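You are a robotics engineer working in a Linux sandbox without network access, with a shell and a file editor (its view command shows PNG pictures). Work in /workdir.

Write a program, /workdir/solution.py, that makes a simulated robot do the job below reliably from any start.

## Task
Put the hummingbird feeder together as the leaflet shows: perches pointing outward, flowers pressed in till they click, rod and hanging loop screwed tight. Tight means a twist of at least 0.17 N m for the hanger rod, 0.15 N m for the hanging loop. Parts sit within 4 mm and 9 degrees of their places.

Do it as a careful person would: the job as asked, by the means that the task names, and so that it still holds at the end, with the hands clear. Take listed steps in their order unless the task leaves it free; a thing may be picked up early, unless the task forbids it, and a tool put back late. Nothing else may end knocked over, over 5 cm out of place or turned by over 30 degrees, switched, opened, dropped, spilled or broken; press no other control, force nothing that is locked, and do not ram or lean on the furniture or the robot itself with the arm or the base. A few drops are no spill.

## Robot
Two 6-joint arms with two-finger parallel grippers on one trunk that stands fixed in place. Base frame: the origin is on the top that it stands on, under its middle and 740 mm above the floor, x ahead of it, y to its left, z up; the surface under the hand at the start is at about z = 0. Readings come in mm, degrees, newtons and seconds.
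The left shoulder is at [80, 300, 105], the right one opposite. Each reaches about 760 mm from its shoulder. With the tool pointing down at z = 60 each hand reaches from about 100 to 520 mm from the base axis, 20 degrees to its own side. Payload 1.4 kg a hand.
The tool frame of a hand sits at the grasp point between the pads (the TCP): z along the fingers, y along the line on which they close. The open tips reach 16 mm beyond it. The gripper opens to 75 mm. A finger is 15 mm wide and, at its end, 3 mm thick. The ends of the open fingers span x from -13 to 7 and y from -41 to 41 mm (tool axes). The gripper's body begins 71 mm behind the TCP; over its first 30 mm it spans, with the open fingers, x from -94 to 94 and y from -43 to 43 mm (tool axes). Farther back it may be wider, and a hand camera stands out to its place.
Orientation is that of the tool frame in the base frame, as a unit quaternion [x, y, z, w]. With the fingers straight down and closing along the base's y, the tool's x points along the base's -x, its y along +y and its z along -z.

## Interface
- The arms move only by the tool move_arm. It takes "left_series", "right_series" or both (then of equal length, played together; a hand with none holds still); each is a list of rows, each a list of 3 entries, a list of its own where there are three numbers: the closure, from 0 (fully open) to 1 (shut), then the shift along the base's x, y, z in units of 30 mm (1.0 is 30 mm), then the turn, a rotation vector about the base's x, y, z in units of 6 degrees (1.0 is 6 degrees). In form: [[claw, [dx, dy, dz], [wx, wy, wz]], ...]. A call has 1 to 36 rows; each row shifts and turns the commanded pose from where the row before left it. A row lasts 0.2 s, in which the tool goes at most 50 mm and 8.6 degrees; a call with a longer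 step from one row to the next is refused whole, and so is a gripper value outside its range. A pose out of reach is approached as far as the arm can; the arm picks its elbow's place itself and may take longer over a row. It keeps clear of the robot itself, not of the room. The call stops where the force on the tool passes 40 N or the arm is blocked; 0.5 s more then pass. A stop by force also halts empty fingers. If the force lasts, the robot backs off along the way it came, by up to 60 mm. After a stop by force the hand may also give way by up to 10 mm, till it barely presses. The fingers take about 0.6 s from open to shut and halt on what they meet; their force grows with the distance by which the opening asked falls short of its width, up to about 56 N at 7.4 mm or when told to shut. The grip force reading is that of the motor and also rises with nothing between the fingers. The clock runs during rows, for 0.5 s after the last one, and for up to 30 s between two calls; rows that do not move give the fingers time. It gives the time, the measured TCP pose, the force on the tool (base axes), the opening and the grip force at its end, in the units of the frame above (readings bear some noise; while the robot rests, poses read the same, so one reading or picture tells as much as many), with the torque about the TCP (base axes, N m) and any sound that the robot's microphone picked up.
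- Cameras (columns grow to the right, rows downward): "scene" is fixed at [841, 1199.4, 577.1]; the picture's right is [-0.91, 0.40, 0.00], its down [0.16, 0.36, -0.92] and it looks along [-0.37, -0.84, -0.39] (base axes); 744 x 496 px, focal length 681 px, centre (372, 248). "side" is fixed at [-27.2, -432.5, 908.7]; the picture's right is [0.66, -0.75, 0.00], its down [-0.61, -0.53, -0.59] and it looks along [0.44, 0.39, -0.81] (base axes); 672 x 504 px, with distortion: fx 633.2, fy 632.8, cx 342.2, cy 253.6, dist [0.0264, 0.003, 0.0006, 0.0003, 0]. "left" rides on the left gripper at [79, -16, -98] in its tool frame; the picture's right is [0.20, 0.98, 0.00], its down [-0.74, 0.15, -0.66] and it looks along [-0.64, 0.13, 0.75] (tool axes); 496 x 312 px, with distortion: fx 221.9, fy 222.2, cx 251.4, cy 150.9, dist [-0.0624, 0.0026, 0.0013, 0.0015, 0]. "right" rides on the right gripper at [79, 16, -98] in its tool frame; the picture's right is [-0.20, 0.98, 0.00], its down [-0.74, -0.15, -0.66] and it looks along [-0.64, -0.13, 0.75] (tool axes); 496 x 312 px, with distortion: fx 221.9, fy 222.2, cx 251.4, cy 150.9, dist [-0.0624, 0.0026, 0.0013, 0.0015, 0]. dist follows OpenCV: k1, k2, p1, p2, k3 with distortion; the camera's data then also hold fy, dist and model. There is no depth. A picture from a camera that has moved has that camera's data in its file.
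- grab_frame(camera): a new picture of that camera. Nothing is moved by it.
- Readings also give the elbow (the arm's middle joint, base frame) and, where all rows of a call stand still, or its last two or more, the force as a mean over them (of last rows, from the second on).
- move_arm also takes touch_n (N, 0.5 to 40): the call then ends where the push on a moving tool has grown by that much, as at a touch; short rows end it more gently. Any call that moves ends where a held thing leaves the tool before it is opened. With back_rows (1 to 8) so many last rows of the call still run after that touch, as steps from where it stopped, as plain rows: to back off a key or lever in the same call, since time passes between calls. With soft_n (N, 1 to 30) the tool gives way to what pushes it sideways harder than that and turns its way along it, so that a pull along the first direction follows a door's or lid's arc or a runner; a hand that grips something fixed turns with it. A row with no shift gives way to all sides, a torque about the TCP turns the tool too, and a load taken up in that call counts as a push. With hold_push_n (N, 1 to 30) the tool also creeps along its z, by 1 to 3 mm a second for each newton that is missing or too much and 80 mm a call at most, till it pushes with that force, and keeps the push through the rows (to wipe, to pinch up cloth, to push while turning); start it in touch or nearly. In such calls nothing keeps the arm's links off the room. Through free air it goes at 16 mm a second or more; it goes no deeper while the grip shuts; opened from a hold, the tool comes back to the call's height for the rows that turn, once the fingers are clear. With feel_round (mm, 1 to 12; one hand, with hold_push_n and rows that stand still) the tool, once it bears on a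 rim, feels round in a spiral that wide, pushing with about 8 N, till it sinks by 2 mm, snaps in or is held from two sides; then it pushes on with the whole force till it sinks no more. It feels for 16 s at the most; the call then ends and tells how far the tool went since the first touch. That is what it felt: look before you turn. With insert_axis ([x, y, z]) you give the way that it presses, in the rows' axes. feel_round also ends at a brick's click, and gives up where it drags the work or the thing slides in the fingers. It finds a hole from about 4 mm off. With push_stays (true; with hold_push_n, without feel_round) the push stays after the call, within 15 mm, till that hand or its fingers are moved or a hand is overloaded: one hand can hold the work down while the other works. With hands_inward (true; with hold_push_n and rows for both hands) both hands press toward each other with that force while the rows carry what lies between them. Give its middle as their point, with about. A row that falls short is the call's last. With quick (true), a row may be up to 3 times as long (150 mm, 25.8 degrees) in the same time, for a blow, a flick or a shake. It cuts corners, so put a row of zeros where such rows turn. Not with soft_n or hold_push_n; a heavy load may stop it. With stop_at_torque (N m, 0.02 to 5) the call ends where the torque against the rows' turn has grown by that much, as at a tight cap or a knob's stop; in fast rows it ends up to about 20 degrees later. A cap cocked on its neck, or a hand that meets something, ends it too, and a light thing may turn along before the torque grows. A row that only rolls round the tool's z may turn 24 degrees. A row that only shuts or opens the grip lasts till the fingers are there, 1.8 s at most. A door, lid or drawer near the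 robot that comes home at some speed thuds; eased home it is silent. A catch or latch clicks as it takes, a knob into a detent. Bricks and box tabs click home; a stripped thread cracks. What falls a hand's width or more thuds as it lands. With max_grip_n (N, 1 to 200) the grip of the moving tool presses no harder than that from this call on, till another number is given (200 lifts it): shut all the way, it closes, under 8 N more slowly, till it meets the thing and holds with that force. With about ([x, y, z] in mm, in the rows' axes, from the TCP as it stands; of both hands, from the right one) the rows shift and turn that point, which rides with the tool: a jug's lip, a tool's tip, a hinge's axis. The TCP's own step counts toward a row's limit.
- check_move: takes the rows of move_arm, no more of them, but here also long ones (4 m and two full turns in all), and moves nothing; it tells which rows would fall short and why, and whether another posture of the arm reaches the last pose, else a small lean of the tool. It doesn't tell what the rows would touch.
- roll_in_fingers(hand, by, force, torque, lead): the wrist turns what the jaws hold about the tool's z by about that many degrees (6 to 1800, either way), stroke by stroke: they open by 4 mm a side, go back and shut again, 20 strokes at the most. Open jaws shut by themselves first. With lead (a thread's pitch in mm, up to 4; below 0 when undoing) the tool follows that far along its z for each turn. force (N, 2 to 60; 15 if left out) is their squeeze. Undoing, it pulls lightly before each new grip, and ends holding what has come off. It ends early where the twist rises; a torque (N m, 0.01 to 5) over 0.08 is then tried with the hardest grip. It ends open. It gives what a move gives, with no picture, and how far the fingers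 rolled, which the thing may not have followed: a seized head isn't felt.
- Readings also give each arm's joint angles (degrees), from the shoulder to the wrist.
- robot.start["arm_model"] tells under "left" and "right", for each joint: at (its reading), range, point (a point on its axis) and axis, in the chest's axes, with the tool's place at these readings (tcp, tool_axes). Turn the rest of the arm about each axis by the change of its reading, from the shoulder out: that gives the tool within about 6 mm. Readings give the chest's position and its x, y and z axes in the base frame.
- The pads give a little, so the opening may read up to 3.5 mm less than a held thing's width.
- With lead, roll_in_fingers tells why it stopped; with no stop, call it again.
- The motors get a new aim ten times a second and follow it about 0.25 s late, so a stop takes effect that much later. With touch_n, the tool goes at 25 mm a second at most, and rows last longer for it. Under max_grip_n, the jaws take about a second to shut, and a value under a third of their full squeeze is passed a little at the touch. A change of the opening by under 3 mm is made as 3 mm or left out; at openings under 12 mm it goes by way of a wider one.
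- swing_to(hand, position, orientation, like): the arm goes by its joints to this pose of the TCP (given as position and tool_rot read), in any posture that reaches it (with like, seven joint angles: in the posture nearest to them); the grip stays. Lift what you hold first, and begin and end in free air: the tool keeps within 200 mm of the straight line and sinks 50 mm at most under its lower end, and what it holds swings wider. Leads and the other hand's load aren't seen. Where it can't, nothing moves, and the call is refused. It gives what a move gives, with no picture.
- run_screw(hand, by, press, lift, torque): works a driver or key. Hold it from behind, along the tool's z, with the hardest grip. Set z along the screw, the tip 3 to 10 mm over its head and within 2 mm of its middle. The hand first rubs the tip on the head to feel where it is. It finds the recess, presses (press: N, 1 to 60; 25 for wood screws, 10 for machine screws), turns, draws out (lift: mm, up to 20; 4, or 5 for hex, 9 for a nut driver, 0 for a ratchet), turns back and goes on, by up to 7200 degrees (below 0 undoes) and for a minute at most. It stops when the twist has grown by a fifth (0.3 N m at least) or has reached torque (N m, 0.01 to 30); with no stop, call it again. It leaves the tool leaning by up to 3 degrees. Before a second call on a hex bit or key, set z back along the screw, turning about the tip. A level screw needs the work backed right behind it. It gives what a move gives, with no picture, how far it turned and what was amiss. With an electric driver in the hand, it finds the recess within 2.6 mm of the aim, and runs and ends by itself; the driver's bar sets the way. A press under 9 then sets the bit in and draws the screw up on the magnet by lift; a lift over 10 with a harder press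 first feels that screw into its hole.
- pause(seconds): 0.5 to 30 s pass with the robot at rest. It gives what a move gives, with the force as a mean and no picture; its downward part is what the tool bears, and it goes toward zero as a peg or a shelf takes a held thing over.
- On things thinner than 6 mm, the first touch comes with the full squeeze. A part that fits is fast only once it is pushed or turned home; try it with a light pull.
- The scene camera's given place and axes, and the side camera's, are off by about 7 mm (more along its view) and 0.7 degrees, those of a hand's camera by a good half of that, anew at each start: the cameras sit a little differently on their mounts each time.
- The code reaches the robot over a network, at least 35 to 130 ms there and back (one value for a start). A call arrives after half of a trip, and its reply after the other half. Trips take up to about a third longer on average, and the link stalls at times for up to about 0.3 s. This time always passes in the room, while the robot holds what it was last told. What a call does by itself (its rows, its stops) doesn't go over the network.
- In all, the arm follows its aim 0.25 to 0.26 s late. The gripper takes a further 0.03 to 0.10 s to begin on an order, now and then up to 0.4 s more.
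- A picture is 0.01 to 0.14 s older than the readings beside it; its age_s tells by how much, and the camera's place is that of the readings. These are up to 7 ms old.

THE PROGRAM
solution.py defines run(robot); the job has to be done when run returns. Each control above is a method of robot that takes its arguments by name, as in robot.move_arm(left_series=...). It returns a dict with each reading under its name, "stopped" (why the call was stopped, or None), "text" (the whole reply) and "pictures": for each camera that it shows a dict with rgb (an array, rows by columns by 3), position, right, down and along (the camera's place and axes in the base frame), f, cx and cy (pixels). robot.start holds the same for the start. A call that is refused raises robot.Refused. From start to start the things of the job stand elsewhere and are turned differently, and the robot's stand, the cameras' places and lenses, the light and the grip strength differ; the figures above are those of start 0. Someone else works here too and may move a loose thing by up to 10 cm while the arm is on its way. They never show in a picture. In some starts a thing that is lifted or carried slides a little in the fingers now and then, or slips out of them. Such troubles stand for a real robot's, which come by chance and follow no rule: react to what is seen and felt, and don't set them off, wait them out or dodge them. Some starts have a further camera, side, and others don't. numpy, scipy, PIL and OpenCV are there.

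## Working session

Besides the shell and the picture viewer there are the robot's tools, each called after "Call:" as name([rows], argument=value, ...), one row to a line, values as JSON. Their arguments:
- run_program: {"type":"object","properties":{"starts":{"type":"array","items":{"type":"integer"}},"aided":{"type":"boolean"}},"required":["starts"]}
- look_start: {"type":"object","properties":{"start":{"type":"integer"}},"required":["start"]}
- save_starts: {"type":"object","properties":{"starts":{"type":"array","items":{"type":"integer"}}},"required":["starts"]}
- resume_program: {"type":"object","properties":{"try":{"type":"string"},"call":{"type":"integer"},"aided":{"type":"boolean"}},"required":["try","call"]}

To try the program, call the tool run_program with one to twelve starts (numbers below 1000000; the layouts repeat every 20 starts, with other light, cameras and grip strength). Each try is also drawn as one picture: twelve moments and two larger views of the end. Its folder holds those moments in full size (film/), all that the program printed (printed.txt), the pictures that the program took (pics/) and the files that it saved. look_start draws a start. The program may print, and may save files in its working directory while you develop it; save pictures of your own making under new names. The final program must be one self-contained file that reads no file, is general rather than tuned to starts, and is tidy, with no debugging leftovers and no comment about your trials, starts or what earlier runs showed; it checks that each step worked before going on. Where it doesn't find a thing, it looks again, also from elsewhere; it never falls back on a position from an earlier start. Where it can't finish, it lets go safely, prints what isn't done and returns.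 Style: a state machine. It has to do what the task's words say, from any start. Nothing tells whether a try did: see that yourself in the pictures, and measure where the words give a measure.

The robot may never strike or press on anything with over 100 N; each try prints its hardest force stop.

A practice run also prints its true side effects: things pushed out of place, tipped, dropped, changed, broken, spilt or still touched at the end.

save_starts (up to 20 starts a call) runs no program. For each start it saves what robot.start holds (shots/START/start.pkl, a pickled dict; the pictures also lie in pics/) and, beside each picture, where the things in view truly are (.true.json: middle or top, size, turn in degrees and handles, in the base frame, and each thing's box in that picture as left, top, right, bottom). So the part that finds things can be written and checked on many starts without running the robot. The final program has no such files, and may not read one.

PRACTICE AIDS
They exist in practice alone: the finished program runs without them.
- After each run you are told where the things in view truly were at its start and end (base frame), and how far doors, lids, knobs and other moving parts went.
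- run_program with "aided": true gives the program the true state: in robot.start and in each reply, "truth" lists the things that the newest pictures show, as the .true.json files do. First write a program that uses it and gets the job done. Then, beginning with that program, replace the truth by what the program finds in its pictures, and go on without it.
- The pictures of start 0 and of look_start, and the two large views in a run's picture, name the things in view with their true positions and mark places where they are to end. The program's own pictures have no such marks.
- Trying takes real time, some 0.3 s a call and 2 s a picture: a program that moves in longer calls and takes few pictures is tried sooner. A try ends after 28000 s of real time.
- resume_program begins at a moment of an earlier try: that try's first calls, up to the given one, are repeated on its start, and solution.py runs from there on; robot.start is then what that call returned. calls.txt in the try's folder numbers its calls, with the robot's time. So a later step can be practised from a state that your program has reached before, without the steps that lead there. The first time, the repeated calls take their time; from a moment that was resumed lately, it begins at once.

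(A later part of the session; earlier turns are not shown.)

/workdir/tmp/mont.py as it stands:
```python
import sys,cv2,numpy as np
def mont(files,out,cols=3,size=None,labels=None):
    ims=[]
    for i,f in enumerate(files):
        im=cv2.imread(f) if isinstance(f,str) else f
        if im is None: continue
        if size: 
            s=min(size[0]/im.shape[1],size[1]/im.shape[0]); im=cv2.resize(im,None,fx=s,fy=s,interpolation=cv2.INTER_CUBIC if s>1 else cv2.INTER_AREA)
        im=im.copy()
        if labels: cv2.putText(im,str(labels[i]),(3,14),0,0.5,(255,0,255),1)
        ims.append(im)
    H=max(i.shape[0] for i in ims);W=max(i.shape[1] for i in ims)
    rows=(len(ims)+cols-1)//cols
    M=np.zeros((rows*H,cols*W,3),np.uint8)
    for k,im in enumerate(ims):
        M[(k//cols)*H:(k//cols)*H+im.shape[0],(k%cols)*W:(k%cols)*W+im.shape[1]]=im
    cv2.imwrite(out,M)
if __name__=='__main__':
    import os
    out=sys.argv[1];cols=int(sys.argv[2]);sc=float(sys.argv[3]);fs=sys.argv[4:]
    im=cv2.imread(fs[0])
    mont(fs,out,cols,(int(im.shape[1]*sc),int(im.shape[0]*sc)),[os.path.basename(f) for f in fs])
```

```bash
cd /workdir; python3 -c "
import sys; sys.path.insert(0,'tmp')
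from mont import *
mont([f'shots/{s}/pics/000_side.png' for s in (7,8,9,10,11,13,14,17,18)],'tmp/a.png',3,(660,500),(7,8,9,10,11,13,14,17,18))
"; python3 -c "
import pickle
for s in range(20):
    d=pickle.load(open(f'shots/{s}/start.pkl','rb'))
    print(s,[(c,p['rgb'].shape[:2],p['f'],round(p['cx']),round(p['cy']),p.get('dist',[0])[0],p.get('model')) for c,p in d['pictures'].items()])
"
```

```text
0 [('scene', (496, 744), 681.4, 372, 248, 0, None), ('right', (312, 496), 221.9, 251, 151, np.float64(-0.0624), 'radial'), ('left', (312, 496), 221.9, 251, 151, np.float64(-0.0624), 'radial'), ('side', (504, 672), 633.2, 342, 254, np.float64(0.0264), 'radial')]
1 [('scene', (496, 744), 681.4, 372, 248, 0, None), ('right', (312, 496), 221.9, 251, 151, np.float64(-0.0624), 'radial'), ('left', (312, 496), 221.9, 251, 151, np.float64(-0.0624), 'radial'), ('side', (504, 672), 675.6, 342, 254, np.float64(0.0264), 'radial')]
2 [('scene', (496, 744), 681.4, 372, 248, 0, None), ('right', (312, 496), 221.9, 251, 151, np.float64(-0.0624), 'radial'), ('left', (312, 496), 221.9, 251, 151, np.float64(-0.0624), 'radial'), ('side', (504, 672), 634.0, 342, 254, np.float64(0.0264), 'radial')]
3 [('scene', (496, 744), 681.4, 372, 248, 0, None), ('right', (312, 496), 221.9, 251, 151, np.float64(-0.0624), 'radial'), ('left', (312, 496), 221.9, 251, 151, np.float64(-0.0624), 'radial'), ('side', (504, 672), 638.2, 342, 254, np.float64(0.0264), 'radial')]
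4 [('scene', (496, 744), 681.4, 372, 248, 0, None), ('right', (312, 496), 221.9, 251, 151, np.float64(-0.0624), 'radial'), ('left', (312, 496), 221.9, 251, 151, np.float64(-0.0624), 'radial'), ('side', (504, 672), 675.6, 342, 254, np.float64(0.0264), 'radial')]
5 [('scene', (496, 744), 681.4, 372, 248, 0, None), ('right', (312, 496), 221.9, 251, 151, np.float64(-0.0624), 'radial'), ('left', (312, 496), 221.9, 251, 151, np.float64(-0.0624), 'radial'), ('side', (504, 672), 666.2, 342, 254, np.float64(0.0264), 'radial')]
6 [('scene', (496, 744), 681.4, 372, 248, 0, None), ('right', (312, 496), 221.9, 251, 151, np.float64(-0.0624), 'radial'), ('left', (312, 496), 221.9, 251, 151, np.float64(-0.0624), 'radial'), ('side', (504, 672), 591.7, 342, 254, np.float64(0.0264), 'radial')]
7 [('scene', (496, 744), 681.4, 372, 248, 0, None), ('right', (312, 496), 221.9, 251, 151, np.float64(-0.0624), 'radial'), ('left', (312, 496), 221.9, 251, 151, np.float64(-0.0624), 'radial'), ('side', (504, 672), 562.0, 342, 254, np.float64(0.0264), 'radial')]
8 [('scene', (496, 744), 681.4, 372, 248, 0, None), ('right', (312, 496), 221.9, 251, 151, np.float64(-0.0624), 'radial'), ('left', (312, 496), 221.9, 251, 151, np.float64(-0.0624), 'radial'), ('side', (504, 672), 531.8, 342, 254, np.float64(0.0264), 'radial')]
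9 [('scene', (496, 744), 643.5, 372, 248, 0, None), ('right', (312, 496), 221.9, 251, 151, np.float64(-0.0624), 'radial'), ('left', (312, 496), 221.9, 251, 151, np.float64(-0.0624), 'radial'), ('side', (504, 672), 675.6, 342, 254, np.float64(0.0264), 'radial')]
10 [('scene', (496, 744), 681.4, 372, 248, 0, None), ('right', (312, 496), 221.9, 251, 151, np.float64(-0.0624), 'radial'), ('left', (312, 496), 221.9, 251, 151, np.float64(-0.0624), 'radial'), ('side', (504, 672), 643.8, 342, 254, np.float64(0.0264), 'radial')]
11 [('scene', (496, 744), 681.4, 372, 248, 0, None), ('right', (312, 496), 221.9, 251, 151, np.float64(-0.0624), 'radial'), ('left', (312, 496), 221.9, 251, 151, np.float64(-0.0624), 'radial'), ('side', (504, 672), 610.9, 342, 254, np.float64(0.0264), 'radial')]
12 [('scene', (496, 744), 633.2, 372, 248, 0, None), ('right', (312, 496), 221.9, 251, 151, np.float64(-0.0624), 'radial'), ('left', (312, 496), 221.9, 251, 151, np.float64(-0.0624), 'radial'), ('side', (504, 672), 560.5, 342, 254, np.float64(0.0264), 'radial')]
13 [('scene', (496, 744), 559.6, 372, 248, 0, None), ('right', (312, 496), 221.9, 251, 151, np.float64(-0.0624), 'radial'), ('left', (312, 496), 221.9, 251, 151, np.float64(-0.0624), 'radial'), ('side', (504, 672), 480.7, 342, 254, np.float64(0.0264), 'radial')]
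14 [('scene', (496, 744), 681.4, 372, 248, 0, None), ('right', (312, 496), 221.9, 251, 151, np.float64(-0.0624), 'radial'), ('left', (312, 496), 221.9, 251, 151, np.float64(-0.0624), 'radial'), ('side', (504, 672), 675.6, 342, 254, np.float64(0.0264), 'radial')]
15 [('scene', (496, 744), 681.4, 372, 248, 0, None), ('right', (312, 496), 221.9, 251, 151, np.float64(-0.0624), 'radial'), ('left', (312, 496), 221.9, 251, 151, np.float64(-0.0624), 'radial'), ('side', (504, 672), 675.6, 342, 254, np.float64(0.0264), 'radial')]
16 [('scene', (496, 744), 623.7, 372, 248, 0, None), ('right', (312, 496), 221.9, 251, 151, np.float64(-0.0624), 'radial'), ('left', (312, 496), 221.9, 251, 151, np.float64(-0.0624), 'radial'), ('side', (504, 672), 675.6, 342, 254, np.float64(0.0264), 'radial')]
17 [('scene', (496, 744), 681.4, 372, 248, 0, None), ('right', (312, 496), 221.9, 251, 151, np.float64(-0.0624), 'radial'), ('left', (312, 496), 221.9, 251, 151, np.float64(-0.0624), 'radial'), ('side', (504, 672), 675.6, 342, 254, np.float64(0.0264), 'radial')]
18 [('scene', (496, 744), 681.4, 372, 248, 0, None), ('right', (312, 496), 221.9, 251, 151, np.float64(-0.0624), 'radial'), ('left', (312, 496), 221.9, 251, 151, np.float64(-0.0624), 'radial'), ('side', (504, 672), 675.6, 342, 254, np.float64(0.0264), 'radial')]
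19 [('scene', (496, 744), 681.4, 372, 248, 0, None), ('right', (312, 496), 221.9, 251, 151, np.float64(-0.0624), 'radial'), ('left', (312, 496), 221.9, 251, 151, np.float64(-0.0624), 'radial'), ('side', (504, 672), 571.0, 342, 254, np.float64(0.0264), 'radial')]
```

View /workdir/tmp/a.png

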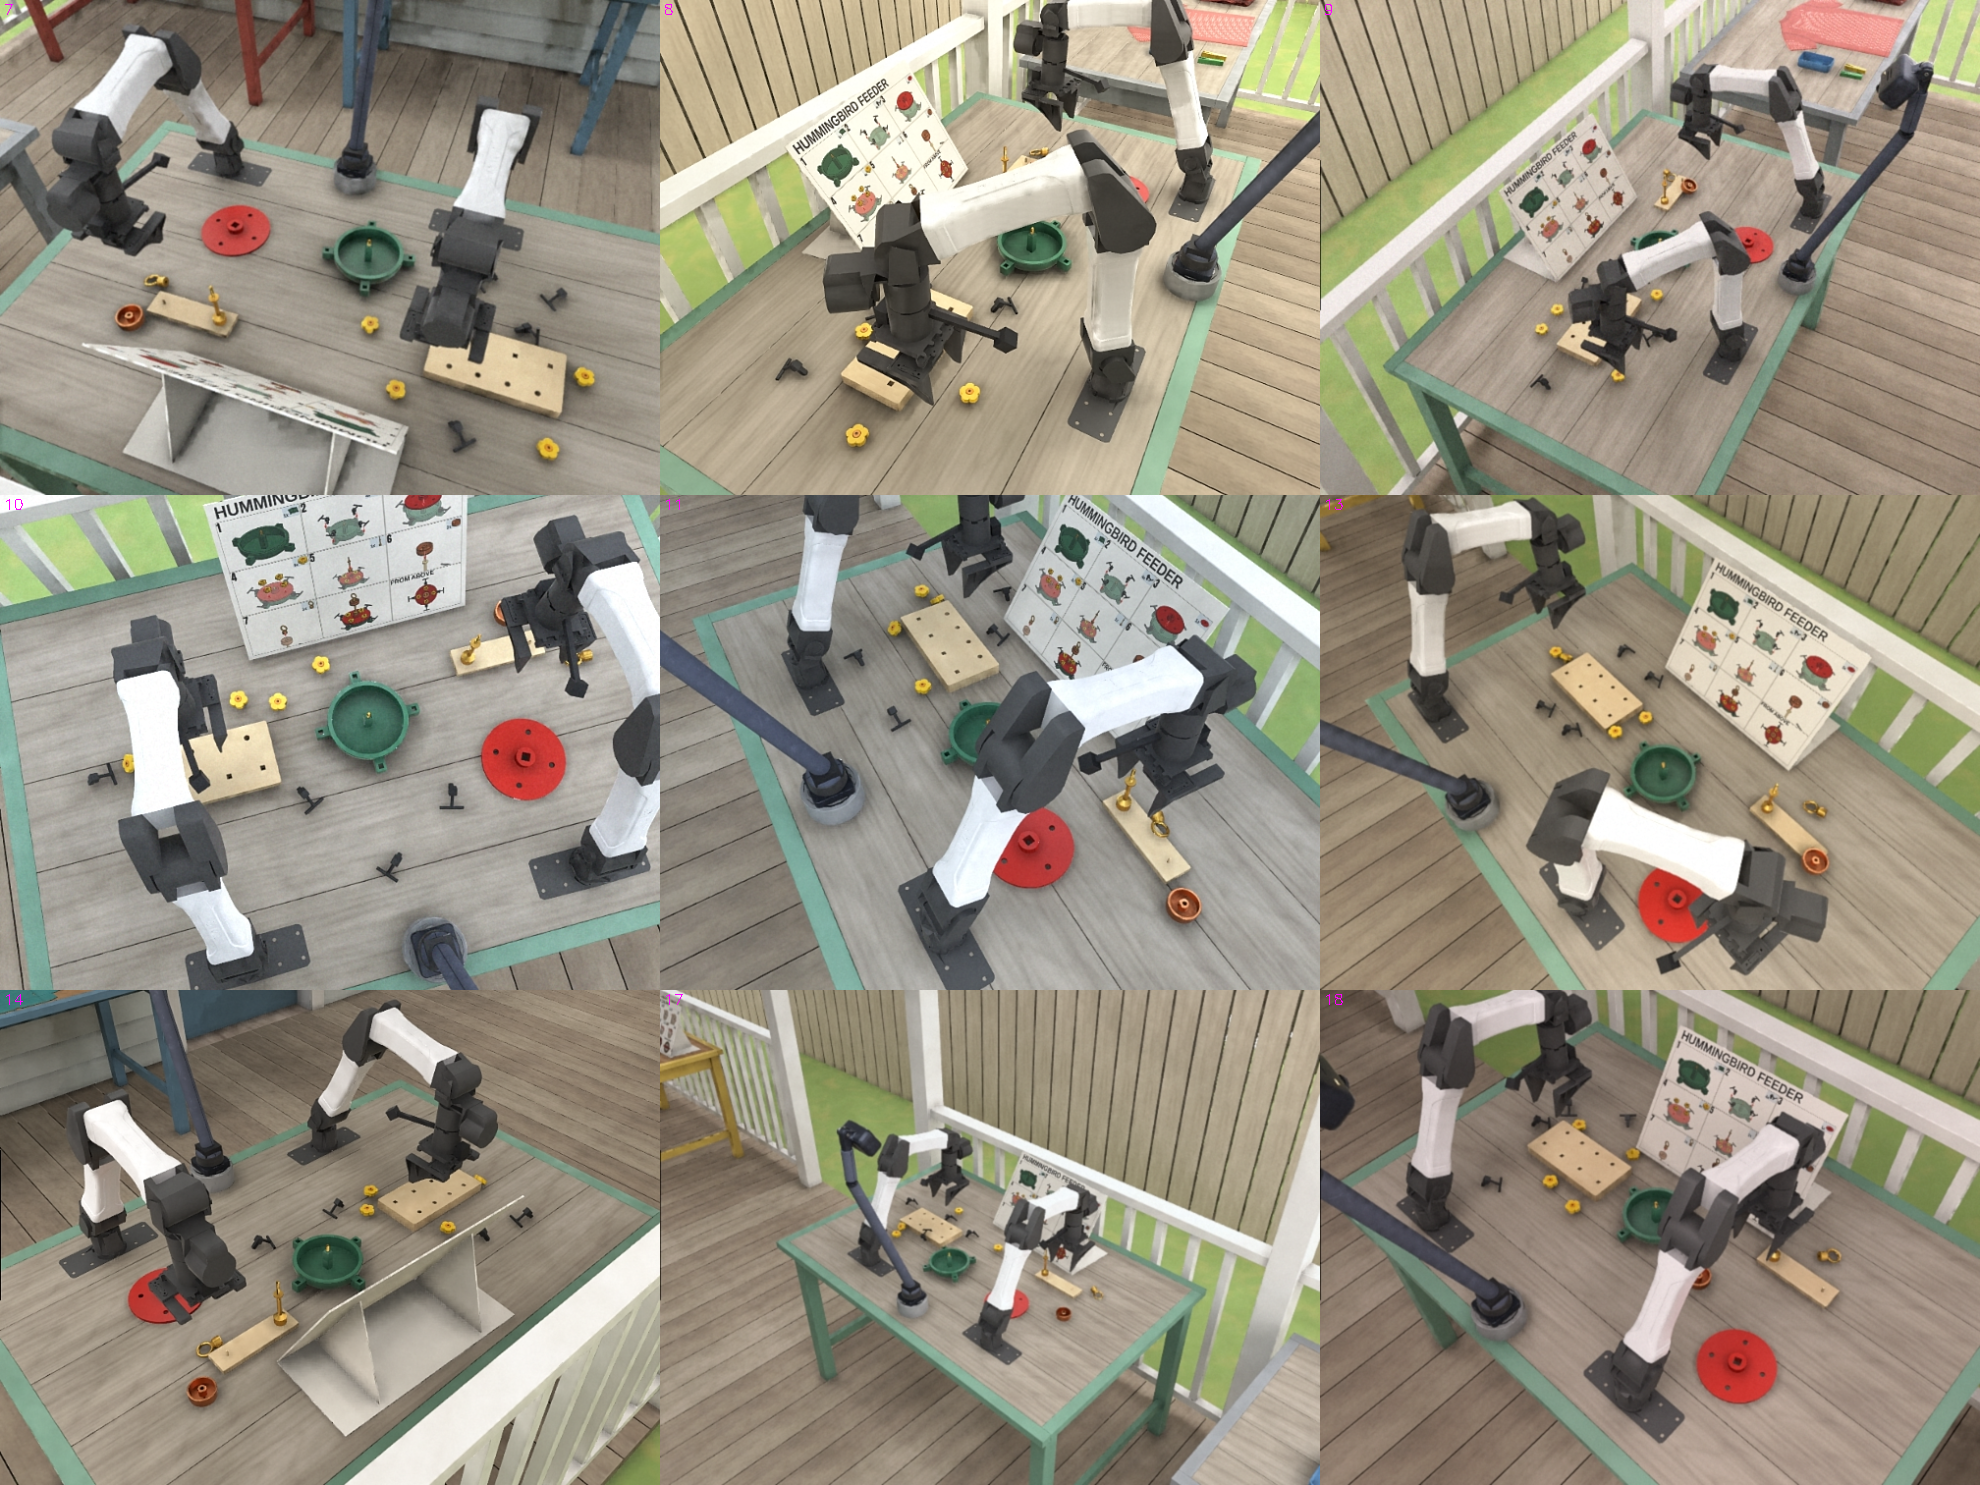

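View /workdir/runs/002_start12/pics/000_side.png

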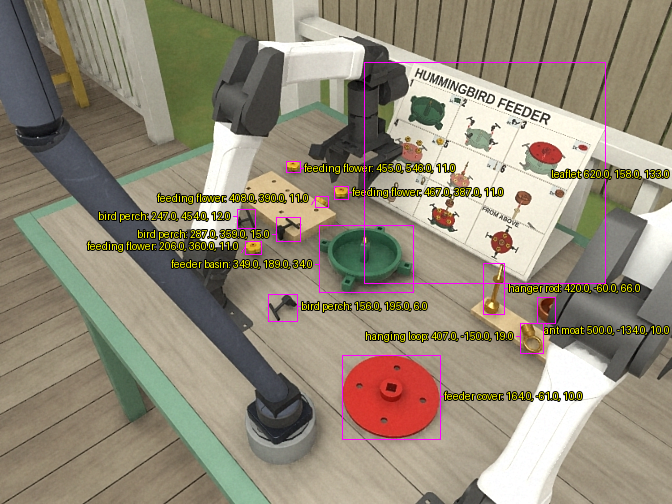

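```bash
cd /workdir; python3 -c "
import sys; sys.path.insert(0,'tmp')
from mont import *
mont([f'shots/{s}/pics/000_{h}.png' for s in (2,8,11,12,17,13) for h in ('left','right')],'tmp/a.png',4,(496,312))
"; ls runs runs/*
```

```text
runs:
002_start12

runs/002_start12:
pics
```

View /workdir/tmp/a.png

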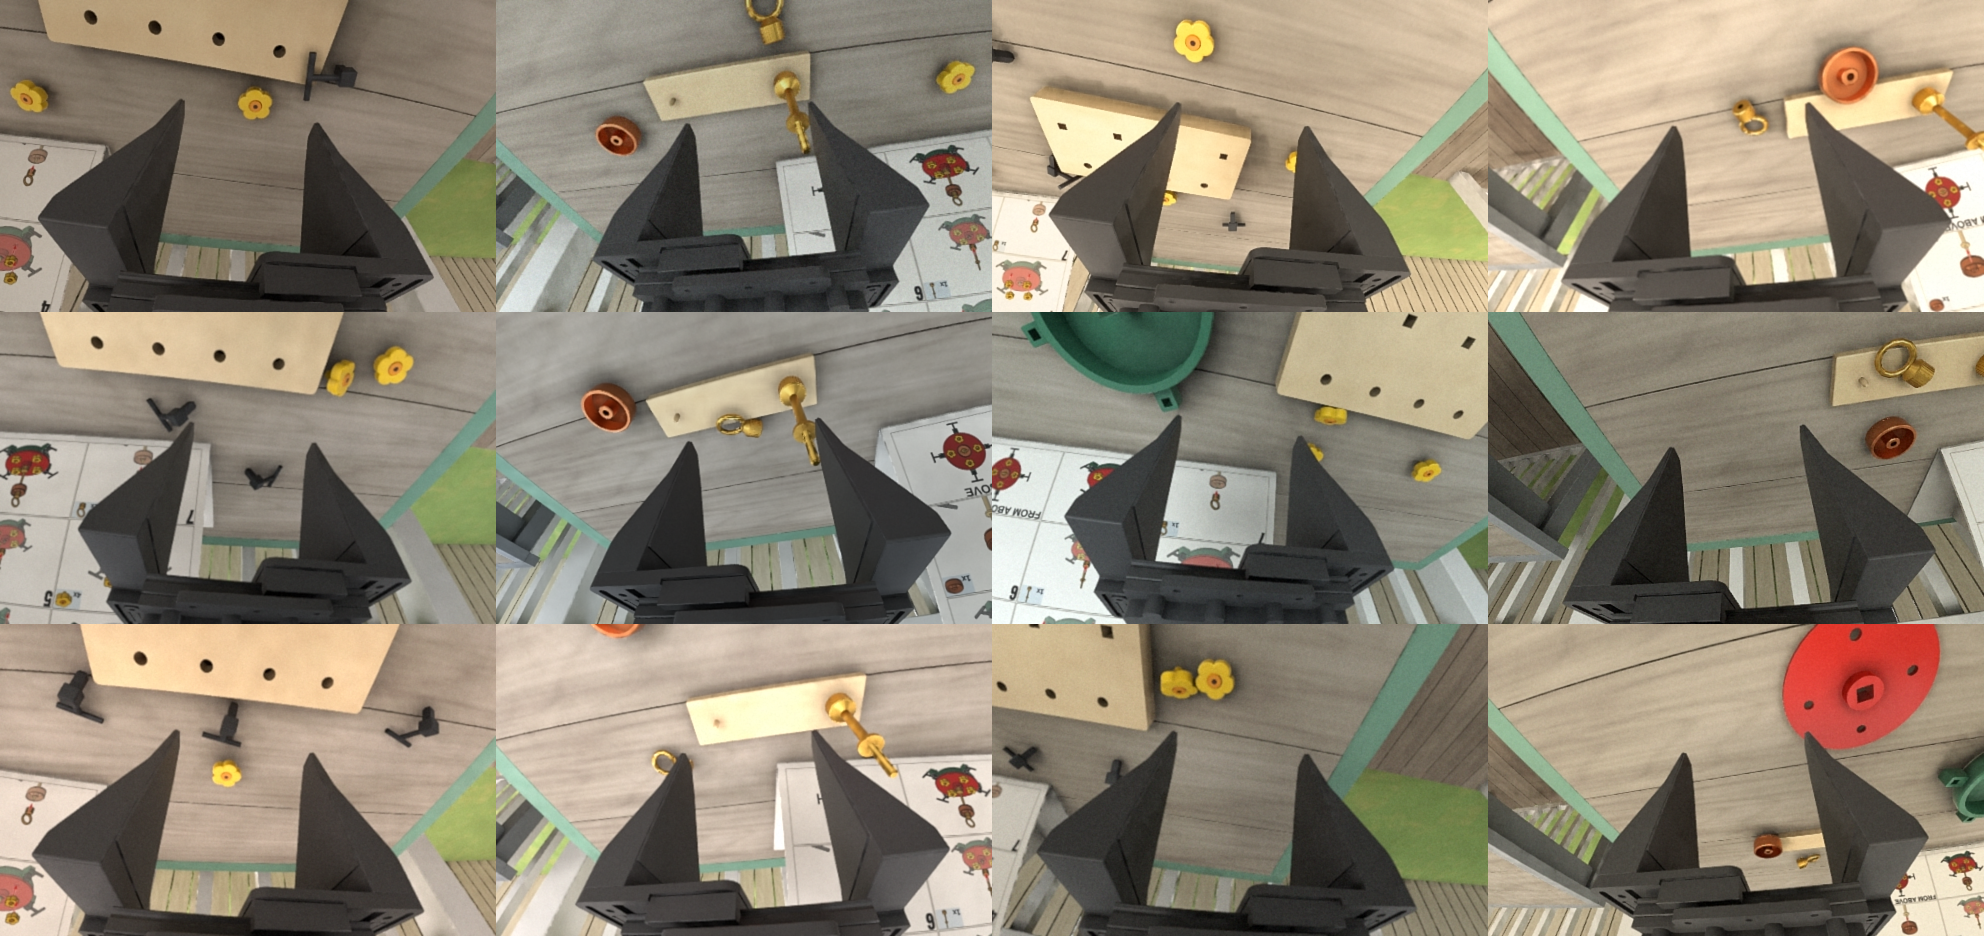

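```bash
mkdir -p /workdir/src; cd /workdir; cat > src/e0.py <<'E'
import numpy as np, cv2, time, os, pickle
from scipy.spatial.transform import Rotation as Rot

def run(robot):
    print(os.getcwd(), os.listdir('.'), os.path.exists('/workdir/src'), os.cpu_count())
    print([a for a in dir(robot) if not a.startswith('_')])
    print(robot.start.get('truth'))
    def show(r):
        print({k:v for k,v in r.items() if k not in('pictures','text','truth') and not k.startswith('chest') and not k.startswith('right')}, list(r.get('pictures',{}).keys()))
    t=time.time()
    r=robot.move_arm(left_series=[[0,[0,0,0],[0,0,0]]]); show(r); print(time.time()-t); print(r['text'])
    for i in range(3):
        t=time.time(); r=robot.move_arm(left_series=[[0,[0,0,0],[0,0,0]]]); print(r['left_position'],r['left_tool_rot'],r['clock'],time.time()-t)
    for d in ([0,0,1],)*6+([0,0,-1],)*8+([1,0,0],)*6+([-1,0,0],)*6+([0,1,0],)*6+([0,-1,0],)*6:
        t=time.time(); r=robot.move_arm(left_series=[[0,[2/30*x for x in d],[0,0,0]]]); print(d,r['left_position'],r['left_tool_rot'],r['left_wrist_force'],r['left_joint angles'],r['clock'],round(time.time()-t,2))
    t=time.time(); r=robot.grab_frame(camera='left'); show(r); print(time.time()-t, r['text'], r.get('truth'))
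    t=time.time(); r=robot.check_move(left_series=[[0,[0,0,5],[0,0,0]]]); print(r, time.time()-t)
    t=time.time(); r=robot.pause(seconds=1); show(r); print(time.time()-t)
    t=time.time(); a=np.random.rand(1000,1000); b=a@a; print('matmul',time.time()-t)
E
cp src/e0.py solution.py
```

```text
(no output)
```

Call:
run_program(starts=[0], aided=true)

```text
start 0: the program ran to its end; ended at 34 s after 45 calls; force stops 0; side effects: none; picture: runs/003_start0/film.png
truly, at the start (base frame, mm): feeder basin middle [428.0, 37.0, 34.0], turned -9.0 degrees; feeder cover middle [224.0, -247.0, 10.0], turned -66.0 degrees; bird perch middle [593.0, 464.0, 6.0], turned 56.0 degrees; bird perch middle [498.0, 214.0, 6.0], turned 81.0 degrees; bird perch middle [168.0, 180.0, 6.0], turned 112.0 degrees; bird perch middle [178.0, 259.0, 6.0], turned 154.0 degrees; ant moat middle [504.0, -377.0, 16.0], turned 89.0 degrees; feeding flower middle [265.0, 126.0, 11.0], turned -150.0 degrees; feeding flower middle [234.0, 53.0, 11.0], turned -84.0 degrees; feeding flower middle [502.0, 318.0, 11.0], turned -155.0 degrees; feeding flower middle [275.0, 313.0, 11.0], turned -56.0 degrees; hanger rod middle [470.0, -210.0, 66.0], turned -90.0 degrees; hanging loop middle [510.0, -124.0, 8.0], turned 135.0 degrees; leaflet middle [672.0, 12.0, 133.0], turned -92.0 degrees
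truly, at the end (base frame, mm): feeder basin middle [428.0, 37.0, 34.0], turned -9.0 degrees; feeder cover middle [224.0, -247.0, 10.0], turned -66.0 degrees; bird perch middle [593.0, 464.0, 6.0], turned 56.0 degrees; bird perch middle [498.0, 214.0, 6.0], turned 81.0 degrees; bird perch middle [168.0, 180.0, 6.0], turned 112.0 degrees; bird perch middle [178.0, 259.0, 6.0], turned 154.0 degrees; ant moat middle [504.0, -377.0, 16.0], turned 89.0 degrees; feeding flower middle [265.0, 126.0, 11.0], turned -150.0 degrees; feeding flower middle [234.0, 53.0, 11.0], turned -84.0 degrees; feeding flower middle [502.0, 318.0, 11.0], turned -155.0 degrees; feeding flower middle [275.0, 313.0, 11.0], turned -56.0 degrees; hanger rod middle [470.0, -210.0, 66.0], turned -90.0 degrees; hanging loop middle [510.0, -124.0, 8.0], turned 135.0 degrees; leaflet middle [672.0, 12.0, 133.0], turned -92.0 degrees
 with the tool turned by [0.0, -30.0, 0.0] degrees about the base axes)', 'truth': [{'name': 'feeder basin', 'centre': [428.0, 37.0, 34.0], 'size': [190.0, 190.0, 68.0], 'yaw': -9.0, 'tilt': 0, 'foot_top_z': [0.0, 68.0]}, {'name': 'feeder cover', 'centre': [224.0, -247.0, 10.0], 'size': [149.0, 149.0, 20.0], 'yaw': -66.0, 'tilt': 0, 'foot_top_z': [0.0, 20.0]}, {'name': 'bird perch', 'centre': [593.0, 464.0, 6.0], 'size': [42.0, 42.0, 31.0], 'yaw': 56.0, 'tilt': 37, 'foot_top_z': [-19.0, 31.0]}, {'name': 'bird perch', 'centre': [498.0, 214.0, 6.0], 'size': [42.0, 42.0, 31.0], 'yaw': 81.0, 'tilt': 37, 'foot_top_z': [-19.0, 31.0]}, {'name': 'bird perch', 'centre': [168.0, 180.0, 6.0], 'size': [42.0, 42.0, 31.0], 'yaw': 112.0, 'tilt': 37, 'foot_top_z': [-19.0, 31.0]}, {'name': 'bird perch', 'centre': [178.0, 259.0, 6.0], 'size': [42.0, 42.0, 31.0], 'yaw': 154.0, 'tilt': 37, 'foot_top_z':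 [-19.0, 31.0]}, {'name': 'ant moat', 'centre': [504.0, -377.0, 16.0], 'size': [50.0, 50.0, 20.0], 'yaw': 89.0, 'tilt': 15, 'foot_top_z': [-2.0, 34.0]}, {'name': 'feeding flower', 'centre': [265.0, 126.0, 11.0], 'size': [31.0, 31.0, 21.0], 'yaw': -150.0, 'tilt': 0, 'foot_top_z': [0.0, 21.0]}, {'name': 'feeding flower', 'centre': [234.0, 53.0, 11.0], 'size': [31.0, 31.0, 21.0], 'yaw': -84.0, 'tilt': 0, 'foot_top_z': [0.0, 21.0]}, {'name': 'feeding flower', 'centre': [502.0, 318.0, 11.0], 'size': [31.0, 31.0, 21.0], 'yaw': -155.0, 'tilt': 0, 'foot_top_z': [0.0, 21.0]}, {'name': 'feeding flower', 'centre': [275.0, 313.0, 11.0], 'size': [31.0, 31.0, 21.0], 'yaw': -56.0, 'tilt': 180, 'foot_top_z': [0.0, 21.0]}, {'name': 'hanger rod', 'centre': [470.0, -210.0, 66.0], 'size': [24.0, 24.0, 107.0], 'yaw': -90.0, 'tilt': 0, 'foot_top_z': [12.0, 119.0]}, {'name': 'hanging loop', 'centre': [510.0, -124.0, 8.0], 'size': [34.0, 20.0, 51.0], 'yaw': 135.0, 'tilt': 101, 'foot_top_z': [-10.0, 25.0]}, {'name': 'leaflet', 'centre': [672.0, 12.0, 133.0], 'size': [420.0, 193.0, 265.0], 'yaw': -92.0, 'tilt': 0, 'foot_top_z': [0.0, 265.0]}], 'pictures': {}} 0.09244441986083984
{'stopped': None, 'clock': 33.5, 'left_position': [397.6, 296.6, 105.0], 'left_tool_rot': [0.0, 1.0, -0.006, -0.017], 'left_wrist_force': [3.0, 1.1, 0.5], 'left_mean force': [3.15, 0.46, 0.66], 'left_ft_torque': [0.01, 0.01, -0.04], 'left_grip_width': 75.0, 'left_grasp_force': 0.1, 'left_joint angles': [0.2, 26.4, 0.0, 76.8, 78.7, 89.3, 0.2], 'left_elbow': [198.0, 298.9, 341.1]} []
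0.6601881980895996
matmul 0.043901681900024414
```

```bash
cd /workdir; ls runs/003_start0 runs/003_start0/*/; cut -c1-400 runs/003_start0/printed.txt | grep -v "^truth" | head -90; head -5 runs/003_start0/calls.txt
```

```text
runs/003_start0:
calls.txt
film
film.png
pics
printed.txt
solution.py

runs/003_start0/film/:
00_0s.png
01_5s.png
02_5s.png
03_11s.png
04_16s.png
05_16s.png
06_21s.png
07_21s.png
08_26s.png
09_32s.png
10_32s.png
11_34s.png

runs/003_start0/pics/:
000_left.json
000_left.png
000_right.json
000_right.png
000_scene.json
000_scene.png
000_side.json
000_side.png
049_left.json
049_left.png
/workdir/runs/003_start0 ['.link', 'solution.py', 'printed.txt', 'pics'] True 2
['Refused', 'start']
[{'name': 'feeder basin', 'centre': [428.0, 37.0, 34.0], 'size': [190.0, 190.0, 68.0], 'yaw': -9.0, 'tilt': 0, 'foot_top_z': [0.0, 68.0]}, {'name': 'feeder cover', 'centre': [224.0, -247.0, 10.0], 'size': [149.0, 149.0, 20.0], 'yaw': -66.0, 'tilt': 0, 'foot_top_z': [0.0, 20.0]}, {'name': 'bird perch', 'centre': [593.0, 464.0, 6.0], 'size': [42.0, 42.0, 31.0], 'yaw': 56.0, 'tilt': 37, 'foot_top_z':
{'stopped': None, 'clock': 0.8, 'left_position': [397.4, 294.2, 114.1], 'left_tool_rot': [-0.002, 1.0, -0.006, -0.007], 'left_wrist_force': [-0.3, 0.1, -0.6], 'left_mean force': [-0.05, -0.23, -0.02], 'left_ft_torque': [-0.01, 0.0, -0.02], 'left_grip_width': 75.0, 'left_grasp_force': 0.1, 'left_joint angles': [0.5, 25.2, 0.0, 76.3, 79.3, 89.3, 0.7], 'left_elbow': [191.9, 299.1, 343.9], "left joint
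0.42044687271118164
clock: 0.8
left_position: [397.4, 294.2, 114.1]
left_tool_rot: [-0.002, 1.0, -0.006, -0.007]
left_wrist_force: [-0.3, 0.1, -0.6]
left_mean force: [-0.05, -0.23, -0.02]
left_ft_torque: [-0.01, 0.0, -0.02]
left_grip_width: 75.0
left_grasp_force: 0.1
left_joint angles: [0.5, 25.2, 0.0, 76.3, 79.3, 89.3, 0.7]
left_elbow: [191.9, 299.1, 343.9]
right_position: [398.3, -294.8, 122.0]
right_tool_rot: [-0.004, 1.0, 0.006, -0.01]
right_wrist_force: [-0.1, 0.9, 0.6]
right_mean force: [-0.08, -0.13, -0.15]
right_ft_torque: [0.02, 0.01, -0.01]
right_grip_width: 75.0
right_grasp_force: 0.1
right_joint angles: [0.5, 25.9, 0.0, 73.6, 81.6, 89.3, 0.0]
right_elbow: [195.1, -298.9, 341.9]
left joints allow a turn about the tool's z of: [120.0, -120.0]
chest position: [-0.0, -0.1, 105.0]
chest axes: [[1.0, 0.0, 0.0], [0.0, 1.0, 0.0], [0.0, 0.0, 1.0]]
[397.4, 294.2, 114.1] [-0.002, 1.0, -0.006, -0.007] 1.5 0.39109325408935547
[397.4, 294.2, 114.1] [-0.002, 1.0, -0.006, -0.007] 2.3 0.3958113193511963
[397.4, 294.2, 114.1] [-0.002, 1.0, -0.006, -0.007] 3.0 0.3908865451812744
[0, 0, 1] [397.1, 294.0, 114.3] [-0.002, 1.0, -0.006, -0.007] [-1.4, -0.3, -1.3] [0.5, 25.2, 0.0, 76.3, 79.3, 89.3, 0.7] 3.8 0.4
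[0, 0, 1] [395.6, 294.2, 114.5] [-0.002, 1.0, -0.006, -0.01] [-2.5, -0.3, -1.1] [0.6, 25.2, 0.0, 76.3, 79.7, 89.3, 0.7] 4.6 0.39
[0, 0, 1] [395.9, 293.9, 116.7] [-0.002, 1.0, -0.006, -0.01] [-1.7, 0.9, -1.8] [0.6, 25.2, 0.0, 75.8, 80.1, 89.3, 0.7] 5.3 0.39
[0, 0, 1] [395.3, 294.4, 118.8] [-0.002, 1.0, -0.006, -0.01] [-2.3, -1.0, -1.0] [0.5, 25.2, 0.0, 75.3, 80.6, 89.3, 0.7] 6.1 0.59
[0, 0, 1] [395.6, 294.0, 121.1] [-0.002, 1.0, -0.006, -0.01] [-2.5, 0.3, -0.8] [0.5, 25.2, 0.0, 74.8, 81.1, 89.3, 0.7] 6.8 0.4
[0, 0, 1] [395.1, 294.3, 122.5] [-0.002, 1.0, -0.006, -0.011] [-2.1, 0.4, -1.9] [0.5, 25.2, 0.0, 74.5, 81.5, 89.3, 0.7] 7.6 0.41
[0, 0, -1] [395.3, 294.2, 123.5] [-0.002, 1.0, -0.006, -0.01] [-1.1, -0.5, -0.7] [0.5, 25.2, 0.0, 74.2, 81.6, 89.3, 0.7] 8.3 0.42
[0, 0, -1] [395.6, 294.4, 123.4] [-0.002, 1.0, -0.006, -0.009] [0.6, 0.1, 0.2] [0.5, 25.2, 0.0, 74.2, 81.6, 89.3, 0.7] 9.1 0.38
[0, 0, -1] [396.4, 294.0, 123.3] [-0.002, 1.0, -0.006, -0.008] [0.9, -0.1, 0.9] [0.6, 25.2, 0.0, 74.3, 81.4, 89.3, 0.7] 9.9 0.4
[0, 0, -1] [397.1, 294.3, 122.1] [-0.002, 1.0, -0.006, -0.006] [1.7, 0.3, 1.4] [0.5, 25.2, 0.0, 74.5, 81.0, 89.3, 0.7] 10.6 0.4
[0, 0, -1] [397.9, 294.1, 120.6] [-0.002, 1.0, -0.006, -0.004] [1.7, -0.4, 0.3] [0.5, 25.2, 0.0, 74.8, 80.5, 89.3, 0.7] 11.4 0.57
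[0, 0, -1] [398.0, 294.2, 118.1] [-0.002, 1.0, -0.006, -0.005] [1.8, -0.3, 1.9] [0.5, 25.2, 0.0, 75.4, 80.0, 89.3, 0.7] 12.1 0.41
[0, 0, -1] [397.9, 294.4, 115.5] [-0.002, 1.0, -0.006, -0.005] [1.3, -0.9, 0.8] [0.5, 25.2, 0.0, 76.0, 79.4, 89.3, 0.7] 12.9 0.39
[0, 0, -1] [397.9, 294.4, 113.6] [-0.002, 1.0, -0.006, -0.005] [1.0, 1.0, 0.7] [0.5, 25.2, 0.0, 76.4, 79.0, 89.3, 0.7] 13.6 0.4
[1, 0, 0] [398.1, 294.5, 113.4] [-0.002, 1.0, -0.006, -0.005] [-0.8, 0.4, 0.0] [0.5, 25.2, 0.0, 76.4, 79.0, 89.3, 0.7] 14.4 0.39
[1, 0, 0] [398.1, 294.1, 113.4] [-0.002, 1.0, -0.006, -0.005] [-3.1, 0.2, -0.4] [0.5, 25.3, 0.0, 76.4, 79.0, 89.3, 0.7] 15.2 0.4
[1, 0, 0] [398.3, 294.4, 112.3] [-0.002, 1.0, -0.006, -0.007] [-4.1, -0.8, -1.9] [0.5, 25.5, 0.0, 76.3, 79.0, 89.3, 0.7] 15.9 0.4
[1, 0, 0] [401.5, 294.0, 112.4] [-0.002, 1.0, -0.006, -0.005] [-4.2, -0.4, -1.6] [0.5, 26.0, 0.0, 75.5, 79.1, 89.3, 0.7] 16.7 0.54
[1, 0, 0] [404.6, 294.2, 112.6] [-0.002, 1.0, -0.006, -0.003] [-4.0, 1.3, -0.3] [0.6, 26.6, 0.0, 74.6, 79.1, 89.3, 0.7] 17.4 0.43
[1, 0, 0] [406.7, 293.8, 112.7] [-0.001, 1.0, -0.006, -0.002] [-4.8, 0.7, -1.5] [0.6, 27.0, 0.0, 73.9, 79.3, 89.3, 0.7] 18.2 0.44
[-1, 0, 0] [406.8, 294.2, 112.4] [-0.002, 1.0, -0.006, -0.002] [-0.8, -0.3, -0.3] [0.6, 27.0, 0.0, 74.0, 79.2, 89.3, 0.7] 18.9 0.41
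[-1, 0, 0] [407.0, 294.3, 112.5] [-0.002, 1.0, -0.006, -0.002] [1.8, 0.6, 1.2] [0.5, 27.0, 0.0, 74.0, 79.2, 89.3, 0.7] 19.7 0.39
[-1, 0, 0] [405.5, 294.3, 111.3] [-0.002, 1.0, -0.006, -0.005] [1.5, 0.1, 0.6] [0.5, 27.0, 0.0, 74.4, 79.2, 89.3, 0.7] 20.4 0.4
[-1, 0, 0] [402.0, 294.1, 108.4] [-0.002, 1.0, -0.006, -0.011] [2.7, 0.4, 1.4] [0.5, 26.9, 0.0, 75.2, 79.2, 89.3, 0.7] 21.2 0.4
[-1, 0, 0] [398.9, 294.2, 105.1] [-0.002, 1.0, -0.006, -0.018] [3.8, 0.3, 0.2] [0.5, 26.9, 0.0, 76.1, 79.0, 89.3, 0.7] 22.0 0.57
[-1, 0, 0] [397.9, 294.3, 105.3] [-0.002, 1.0, -0.006, -0.018] [4.8, 0.1, 0.9] [0.5, 26.6, 0.0, 76.6, 78.8, 89.3, 0.7] 22.7 0.42
[0, 1, 0] [398.0, 295.1, 105.3] [-0.003, 1.0, -0.006, -0.017] [3.5, 0.1, 0.3] [0.4, 26.6, 0.0, 76.6, 78.8, 89.3, 0.7] 23.5 0.4
[0, 1, 0] [398.0, 296.0, 105.4] [-0.004, 1.0, -0.006, -0.018] [3.5, 0.2, 1.0] [0.2, 26.5, 0.0, 76.6, 78.8, 89.3, 0.6] 24.2 0.41
[0, 1, 0] [397.9, 298.1, 105.3] [-0.005, 1.0, -0.006, -0.018] [4.2, -0.1, 1.2] [-0.1, 26.5, 0.0, 76.6, 78.8, 89.3, 0.4] 25.0 0.4
[0, 1, 0] [398.0, 300.3, 105.3] [-0.005, 1.0, -0.006, -0.018] [3.6, 0.0, 0.4] [-0.4, 26.5, 0.0, 76.6, 78.8, 89.3, 0.1] 25.8 0.41
[0, 1, 0] [397.7, 301.9, 105.4] [-0.005, 1.0, -0.006, -0.018] [2.9, -0.9, 0.7] [-0.7, 26.5, 0.0, 76.6, 78.8, 89.3, -0.2] 26.5 0.41
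[0, 1, 0] [397.9, 303.8, 105.1] [-0.005, 1.0, -0.006, -0.018] [3.8, -0.4, 0.7] [-0.9, 26.5, 0.0, 76.6, 78.8, 89.3, -0.5] 27.3 0.57
[0, -1, 0] [398.0, 303.8, 104.7] [-0.004, 1.0, -0.006, -0.017] [3.2, -0.6, 0.4] [-0.9, 26.5, 0.0, 76.8, 78.7, 89.3, -0.5] 28.0 0.41
[0, -1, 0] [397.8, 302.7, 105.0] [-0.003, 1.0, -0.006, -0.017] [3.0, 0.0, 1.1] [-0.7, 26.5, 0.0, 76.8, 78.7, 89.3, -0.5] 28.8 0.41
[0, -1, 0] [397.8, 302.0, 104.7] [-0.002, 1.0, -0.006, -0.017] [3.8, -0.3, 0.7] [-0.6, 26.5, 0.0, 76.8, 78.7, 89.3, -0.4] 29.5 0.38
[0, -1, 0] [397.9, 301.0, 105.0] [-0.001, 1.0, -0.006, -0.017] [4.6, 0.3, -0.5] [-0.5, 26.5, 0.0, 76.8, 78.7, 89.3, -0.4] 30.3 0.37
[0, -1, 0] [397.7, 298.7, 104.8] [0.0, 1.0, -0.006, -0.017] [2.2, 1.2, 0.0] [-0.1, 26.5, 0.0, 76.8, 78.7, 89.3, -0.1] 31.1 0.42
[0, -1, 0] [397.7, 296.7, 105.0] [0.0, 1.0, -0.006, -0.017] [3.1, 1.1, 1.0] [0.2, 26.5, 0.0, 76.8, 78.7, 89.3, 0.2] 31.8 0.43
{'stopped': None, 'taken': ''} ['left']
0.462418794631958 taken [{'name': 'feeder basin', 'centre': [428.0, 37.0, 34.0], 'size': [190.0, 190.0, 68.0], 'yaw': -9.0, 'tilt': 0, 'foot_top_z': [0.0, 68.0]}, {'name': 'feeder cover', 'centre': [224.0, -247.0, 10.0], 'size': [149.0, 149.0, 20.0], 'yaw': -66.0, 'tilt': 0, 'foot_top_z': [0.0, 20.0]}, {'name': 'bird perch', 'centre': [593.0, 464.0, 6.0], 'size': [42.0, 42.0, 31.0], 'yaw': 56.0, '
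{'stopped': None, 'text': 'left hand would fall short: row 1 (row 1: joint 4 at its end (1 is at the shoulder); short by 110.0 mm and 0.0 degrees; no clear posture reaches the last pose from here; it does with the tool turned by [0.0, -30.0, 0.0] degrees about the base axes)', 'left hand would fall short': 'row 1 (row 1: joint 4 at its end (1 is at the shoulder); short by 110.0 mm and 0.0 degrees;
{'stopped': None, 'clock': 33.5, 'left_position': [397.6, 296.6, 105.0], 'left_tool_rot': [0.0, 1.0, -0.006, -0.017], 'left_wrist_force': [3.0, 1.1, 0.5], 'left_mean force': [3.15, 0.46, 0.66], 'left_ft_torque': [0.01, 0.01, -0.04], 'left_grip_width': 75.0, 'left_grasp_force': 0.1, 'left_joint angles': [0.2, 26.4, 0.0, 76.8, 78.7, 89.3, 0.2], 'left_elbow': [198.0, 298.9, 341.1]} []
0.6601881980895996
matmul 0.043901681900024414
1 0.8 s move_arm
2 1.5 s move_arm
3 2.3 s move_arm
4 3.0 s move_arm
5 3.8 s move_arm
```

```bash
cd /workdir; cat > src/kin0.py <<'E'
import numpy as np, cv2, time, os, pickle
from scipy.spatial.transform import Rotation as Rot
D=np.pi/180
BASE={'left':np.array([60.,300.,0]),'right':np.array([60.,-300.,0])}
LO=np.array([-148,-88,2,-88,-88,-118.])*D; HI=np.array([148,118,175,88,88,118.])*D
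TCPW=np.array([44.,0,166.2])
def rx(a): c,s=np.cos(a),np.sin(a); return np.array([[1,0,0],[0,c,-s],[0,s,c]])
def ry(a): c,s=np.cos(a),np.sin(a); return np.array([[c,0,s],[0,1,0],[-s,0,c]])
def rz(a): c,s=np.cos(a),np.sin(a); return np.array([[c,-s,0],[s,c,0],[0,0,1]])
def pose(R,p):
    T=np.eye(4);T[:3,:3]=R;T[:3,3]=p;return T
def inv(T): return pose(T[:3,:3].T,-T[:3,:3].T@T[:3,3])
def rv(R): return Rot.from_matrix(R).as_rotvec()
def ex(w): return Rot.from_rotvec(w).as_matrix()
def unit(v): v=np.asarray(v,float); return v/np.linalg.norm(v)
def fk(h,q):
    a,b,c,d,e,f=q
    R0=rz(a)
    W=BASE[h]+R0@(np.array([20,0,105.])+ry(b)@[0,0,264.]+ry(b+c)@[-60,0,245.]+ry(b+c+d)@[0,0,74.])
    R=R0@ry(b+c+d)@rx(-e)@rz(f)
    return pose(R,W+R@TCPW)
L2=np.hypot(60,245);A2=np.arctan2(60,245)
def ik(h,T):
    R=T[:3,:3];W=T[:3,3]-R@TCPW-BASE[h]
    a=np.arctan2(W[1],W[0]);M=rz(-a)@R
    e=np.arcsin(M[1,2]);th=np.arctan2(M[0,2],M[2,2])%(2*np.pi);f=np.arctan2(M[1,0],M[1,1])
    r=np.hypot(W[0],W[1])-20-74*np.sin(th);z=W[2]-105-74*np.cos(th)
    cc=(r*r+z*z-264**2-L2**2)/(2*264*L2)
    if abs(cc)>1: return None
    g=np.arccos(cc);b=np.arctan2(r,z)-np.arctan2(L2*np.sin(g),264+L2*np.cos(g));c=g+A2
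    return np.array([a,b,c,th-b-c,e,f])
def margin(q): return -1e3 if q is None else min((q-LO).min(),(HI-q).min())/D
def readq(h,r):
    j=np.array(r[h+'_joint angles'])*D;s=-1 if h=='left' else 1
    return np.array([s*j[0],j[1],j[3],j[4],-s*(j[5]-90*D),s*j[6]])
def readT(h,r): return pose(Rot.from_quat(r[h+'_tool_rot']).as_matrix(),r[h+'_position'])
def camT(p):
    R=np.stack([p['right'],p['down'],p['along']],1);u,_,v=np.linalg.svd(R);return pose(u@v,p['position'])
DOWN=np.diag([-1.,1,-1])
class Arm:
    def __init__(s,robot,h):
        s.robot=robot;s.h=h;s.r=robot.start;s.cmd=readT(h,s.r);s.g=0.
        s.X=inv(s.cmd)@camT(robot.start['pictures'][h])
    def rows(s,Ts):
        out=[]
        for T in Ts:
            out.append([s.g,list((T[:3,3]-s.cmd[:3,3])/30),list(rv(T[:3,:3]@s.cmd[:3,:3].T)/(6*D))]);s.cmd=T
        return out
    def send(s,rows,**k):
        for i in range(0,len(rows),36):
            s.r=s.robot.move_arm(**{s.h+'_series':rows[i:i+36]},**k)
            if s.r['stopped']: print('STOP',s.r['stopped']);break
        return s.r
    def goj(s,T,hold=1):
        q0=ik(s.h,s.cmd);q1=ik(s.h,T)
        n=1
        while True:
            Ts=[fk(s.h,q0+(q1-q0)*t) for t in np.linspace(0,1,n+1)]
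            if all(np.linalg.norm(A[:3,3]-B[:3,3])<40 and np.linalg.norm(rv(A[:3,:3]@B[:3,:3].T))<8*D for A,B in zip(Ts,Ts[1:])):break
            n+=1
        return s.send(s.rows(Ts[1:]+[Ts[-1]]*hold))
    def gol(s,T,v=30,w=7,hold=1,**k):
        A=s.cmd;d=T[:3,3]-A[:3,3];r=rv(T[:3,:3]@A[:3,:3].T)
        n=int(max(1,np.ceil(np.linalg.norm(d)/v),np.ceil(np.linalg.norm(r)/D/w)))
        return s.send(s.rows([pose(ex(r*t)@A[:3,:3],A[:3,3]+d*t) for t in list(np.linspace(0,1,n+1)[1:])+[1]*hold]),**k)
    def grip(s,g,n=1,**k):
        s.g=g;return s.send(s.rows([s.cmd]*n),**k)
    def T(s): return readT(s.h,s.r)
LOG=[]
def snap(arm,cam=None,tag=''):
    cam=cam or arm.h
    r=arm.robot.grab_frame(camera=cam);p=r['pictures'][cam]
    LOG.append(dict(tag=tag,cam=cam,pic=p,r={k:v for k,v in arm.r.items() if k not in('pictures','text')},truth=r.get('truth'),cmd=arm.cmd.copy(),h=arm.h))
    return p
def dump(): pickle.dump(LOG,open('log.pkl','wb'))
E
cat > src/e1.py <<'E'
import sys; sys.path.insert(0,'/workdir/src')
from kin0 import *
def views(arm,c,off,minz,n,rng,clear=None):
    # tool poses that hold point c at tool coordinates off
    C=[]
    for i in range(3000):
        az=rng.uniform(-np.pi,np.pi);t=rng.uniform(0,75)*D;roll=rng.uniform(-np.pi,np.pi)
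        R=ex(t*np.array([np.cos(az),np.sin(az),0]))@rz(roll)@DOWN
        T=pose(R,c-R@off);q=ik(arm.h,T)
        if margin(q)<6 or abs(q[4])>50*D or abs(q[5])>100*D: continue
        P=np.array([[x,y,z] for x,y,z in [(0,41,16),(0,-41,16),(94,20,-110),(94,-20,-110),(15,90,-71),(15,-90,-71),(-80,90,-71),(-80,-90,-71),(-120,0,-170)]])@R.T+T[:3,3]
        if P[:2,2].min()<minz or P[2:,2].min()<max(minz,60) or (P[:,0]-P[:,2]*.4).max()>555: continue
        C.append((T,q,unit((T@arm.X)[:3,3]-c)))
    S=[max(C,key=lambda x:x[2][2])]
    while len(S)<n: S.append(min(C,key=lambda x:max(x[2]@y[2] for y in S)))
    S.sort(key=lambda x:x[1][5])
    return [x[0] for x in S]
def run(robot):
    rng=np.random.default_rng(0)
    L=Arm(robot,'left');R=Arm(robot,'right')
    for a in (L,R):
        print(np.round(a.X,3),np.round(ik(a.h,a.cmd)/D,1),np.round(readq(a.h,a.r)/D,1))
    def home(a): a.goj(fk(a.h,np.array([0,0,90,60,0,0])*D))
    def visit(a,c,off,minz,n,tag):
        c=np.array(c,float)
        V=views(a,c,np.array(off,float),minz,n,rng)
        for T in V:
            U=T.copy();U[2,3]+=60
            for k in range(8):
                if margin(ik(a.h,U))>1:break
                U=U@pose(ry(6*D),[0,0,0]) if margin(ik(a.h,U@pose(ry(6*D),[0,0,0])))>margin(ik(a.h,U)) else U@pose(ry(-6*D),[0,0,0])
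            a.goj(U,0);a.goj(T,2);snap(a,tag=tag);a.goj(U,0)
        home(a)
    home(L);home(R)
    try:
        visit(L,[178,259,8],[20,0,35],22,1,'x') if 0 else None
        visit(L,[265,126,11],[25,0,30],30,5,'flower')
        visit(L,[275,313,11],[25,0,30],35,4,'flower180')
        visit(L,[498,214,8],[25,0,35],35,6,'perch')
        visit(L,[428,37,40],[30,0,75],80,7,'basin')
        visit(R,[224,-247,10],[30,0,50],35,5,'cover')
        visit(R,[504,-377,16],[25,0,35],40,5,'moat')
    finally: dump()
E
cp src/e1.py solution.py
```

```text
(no output)
```

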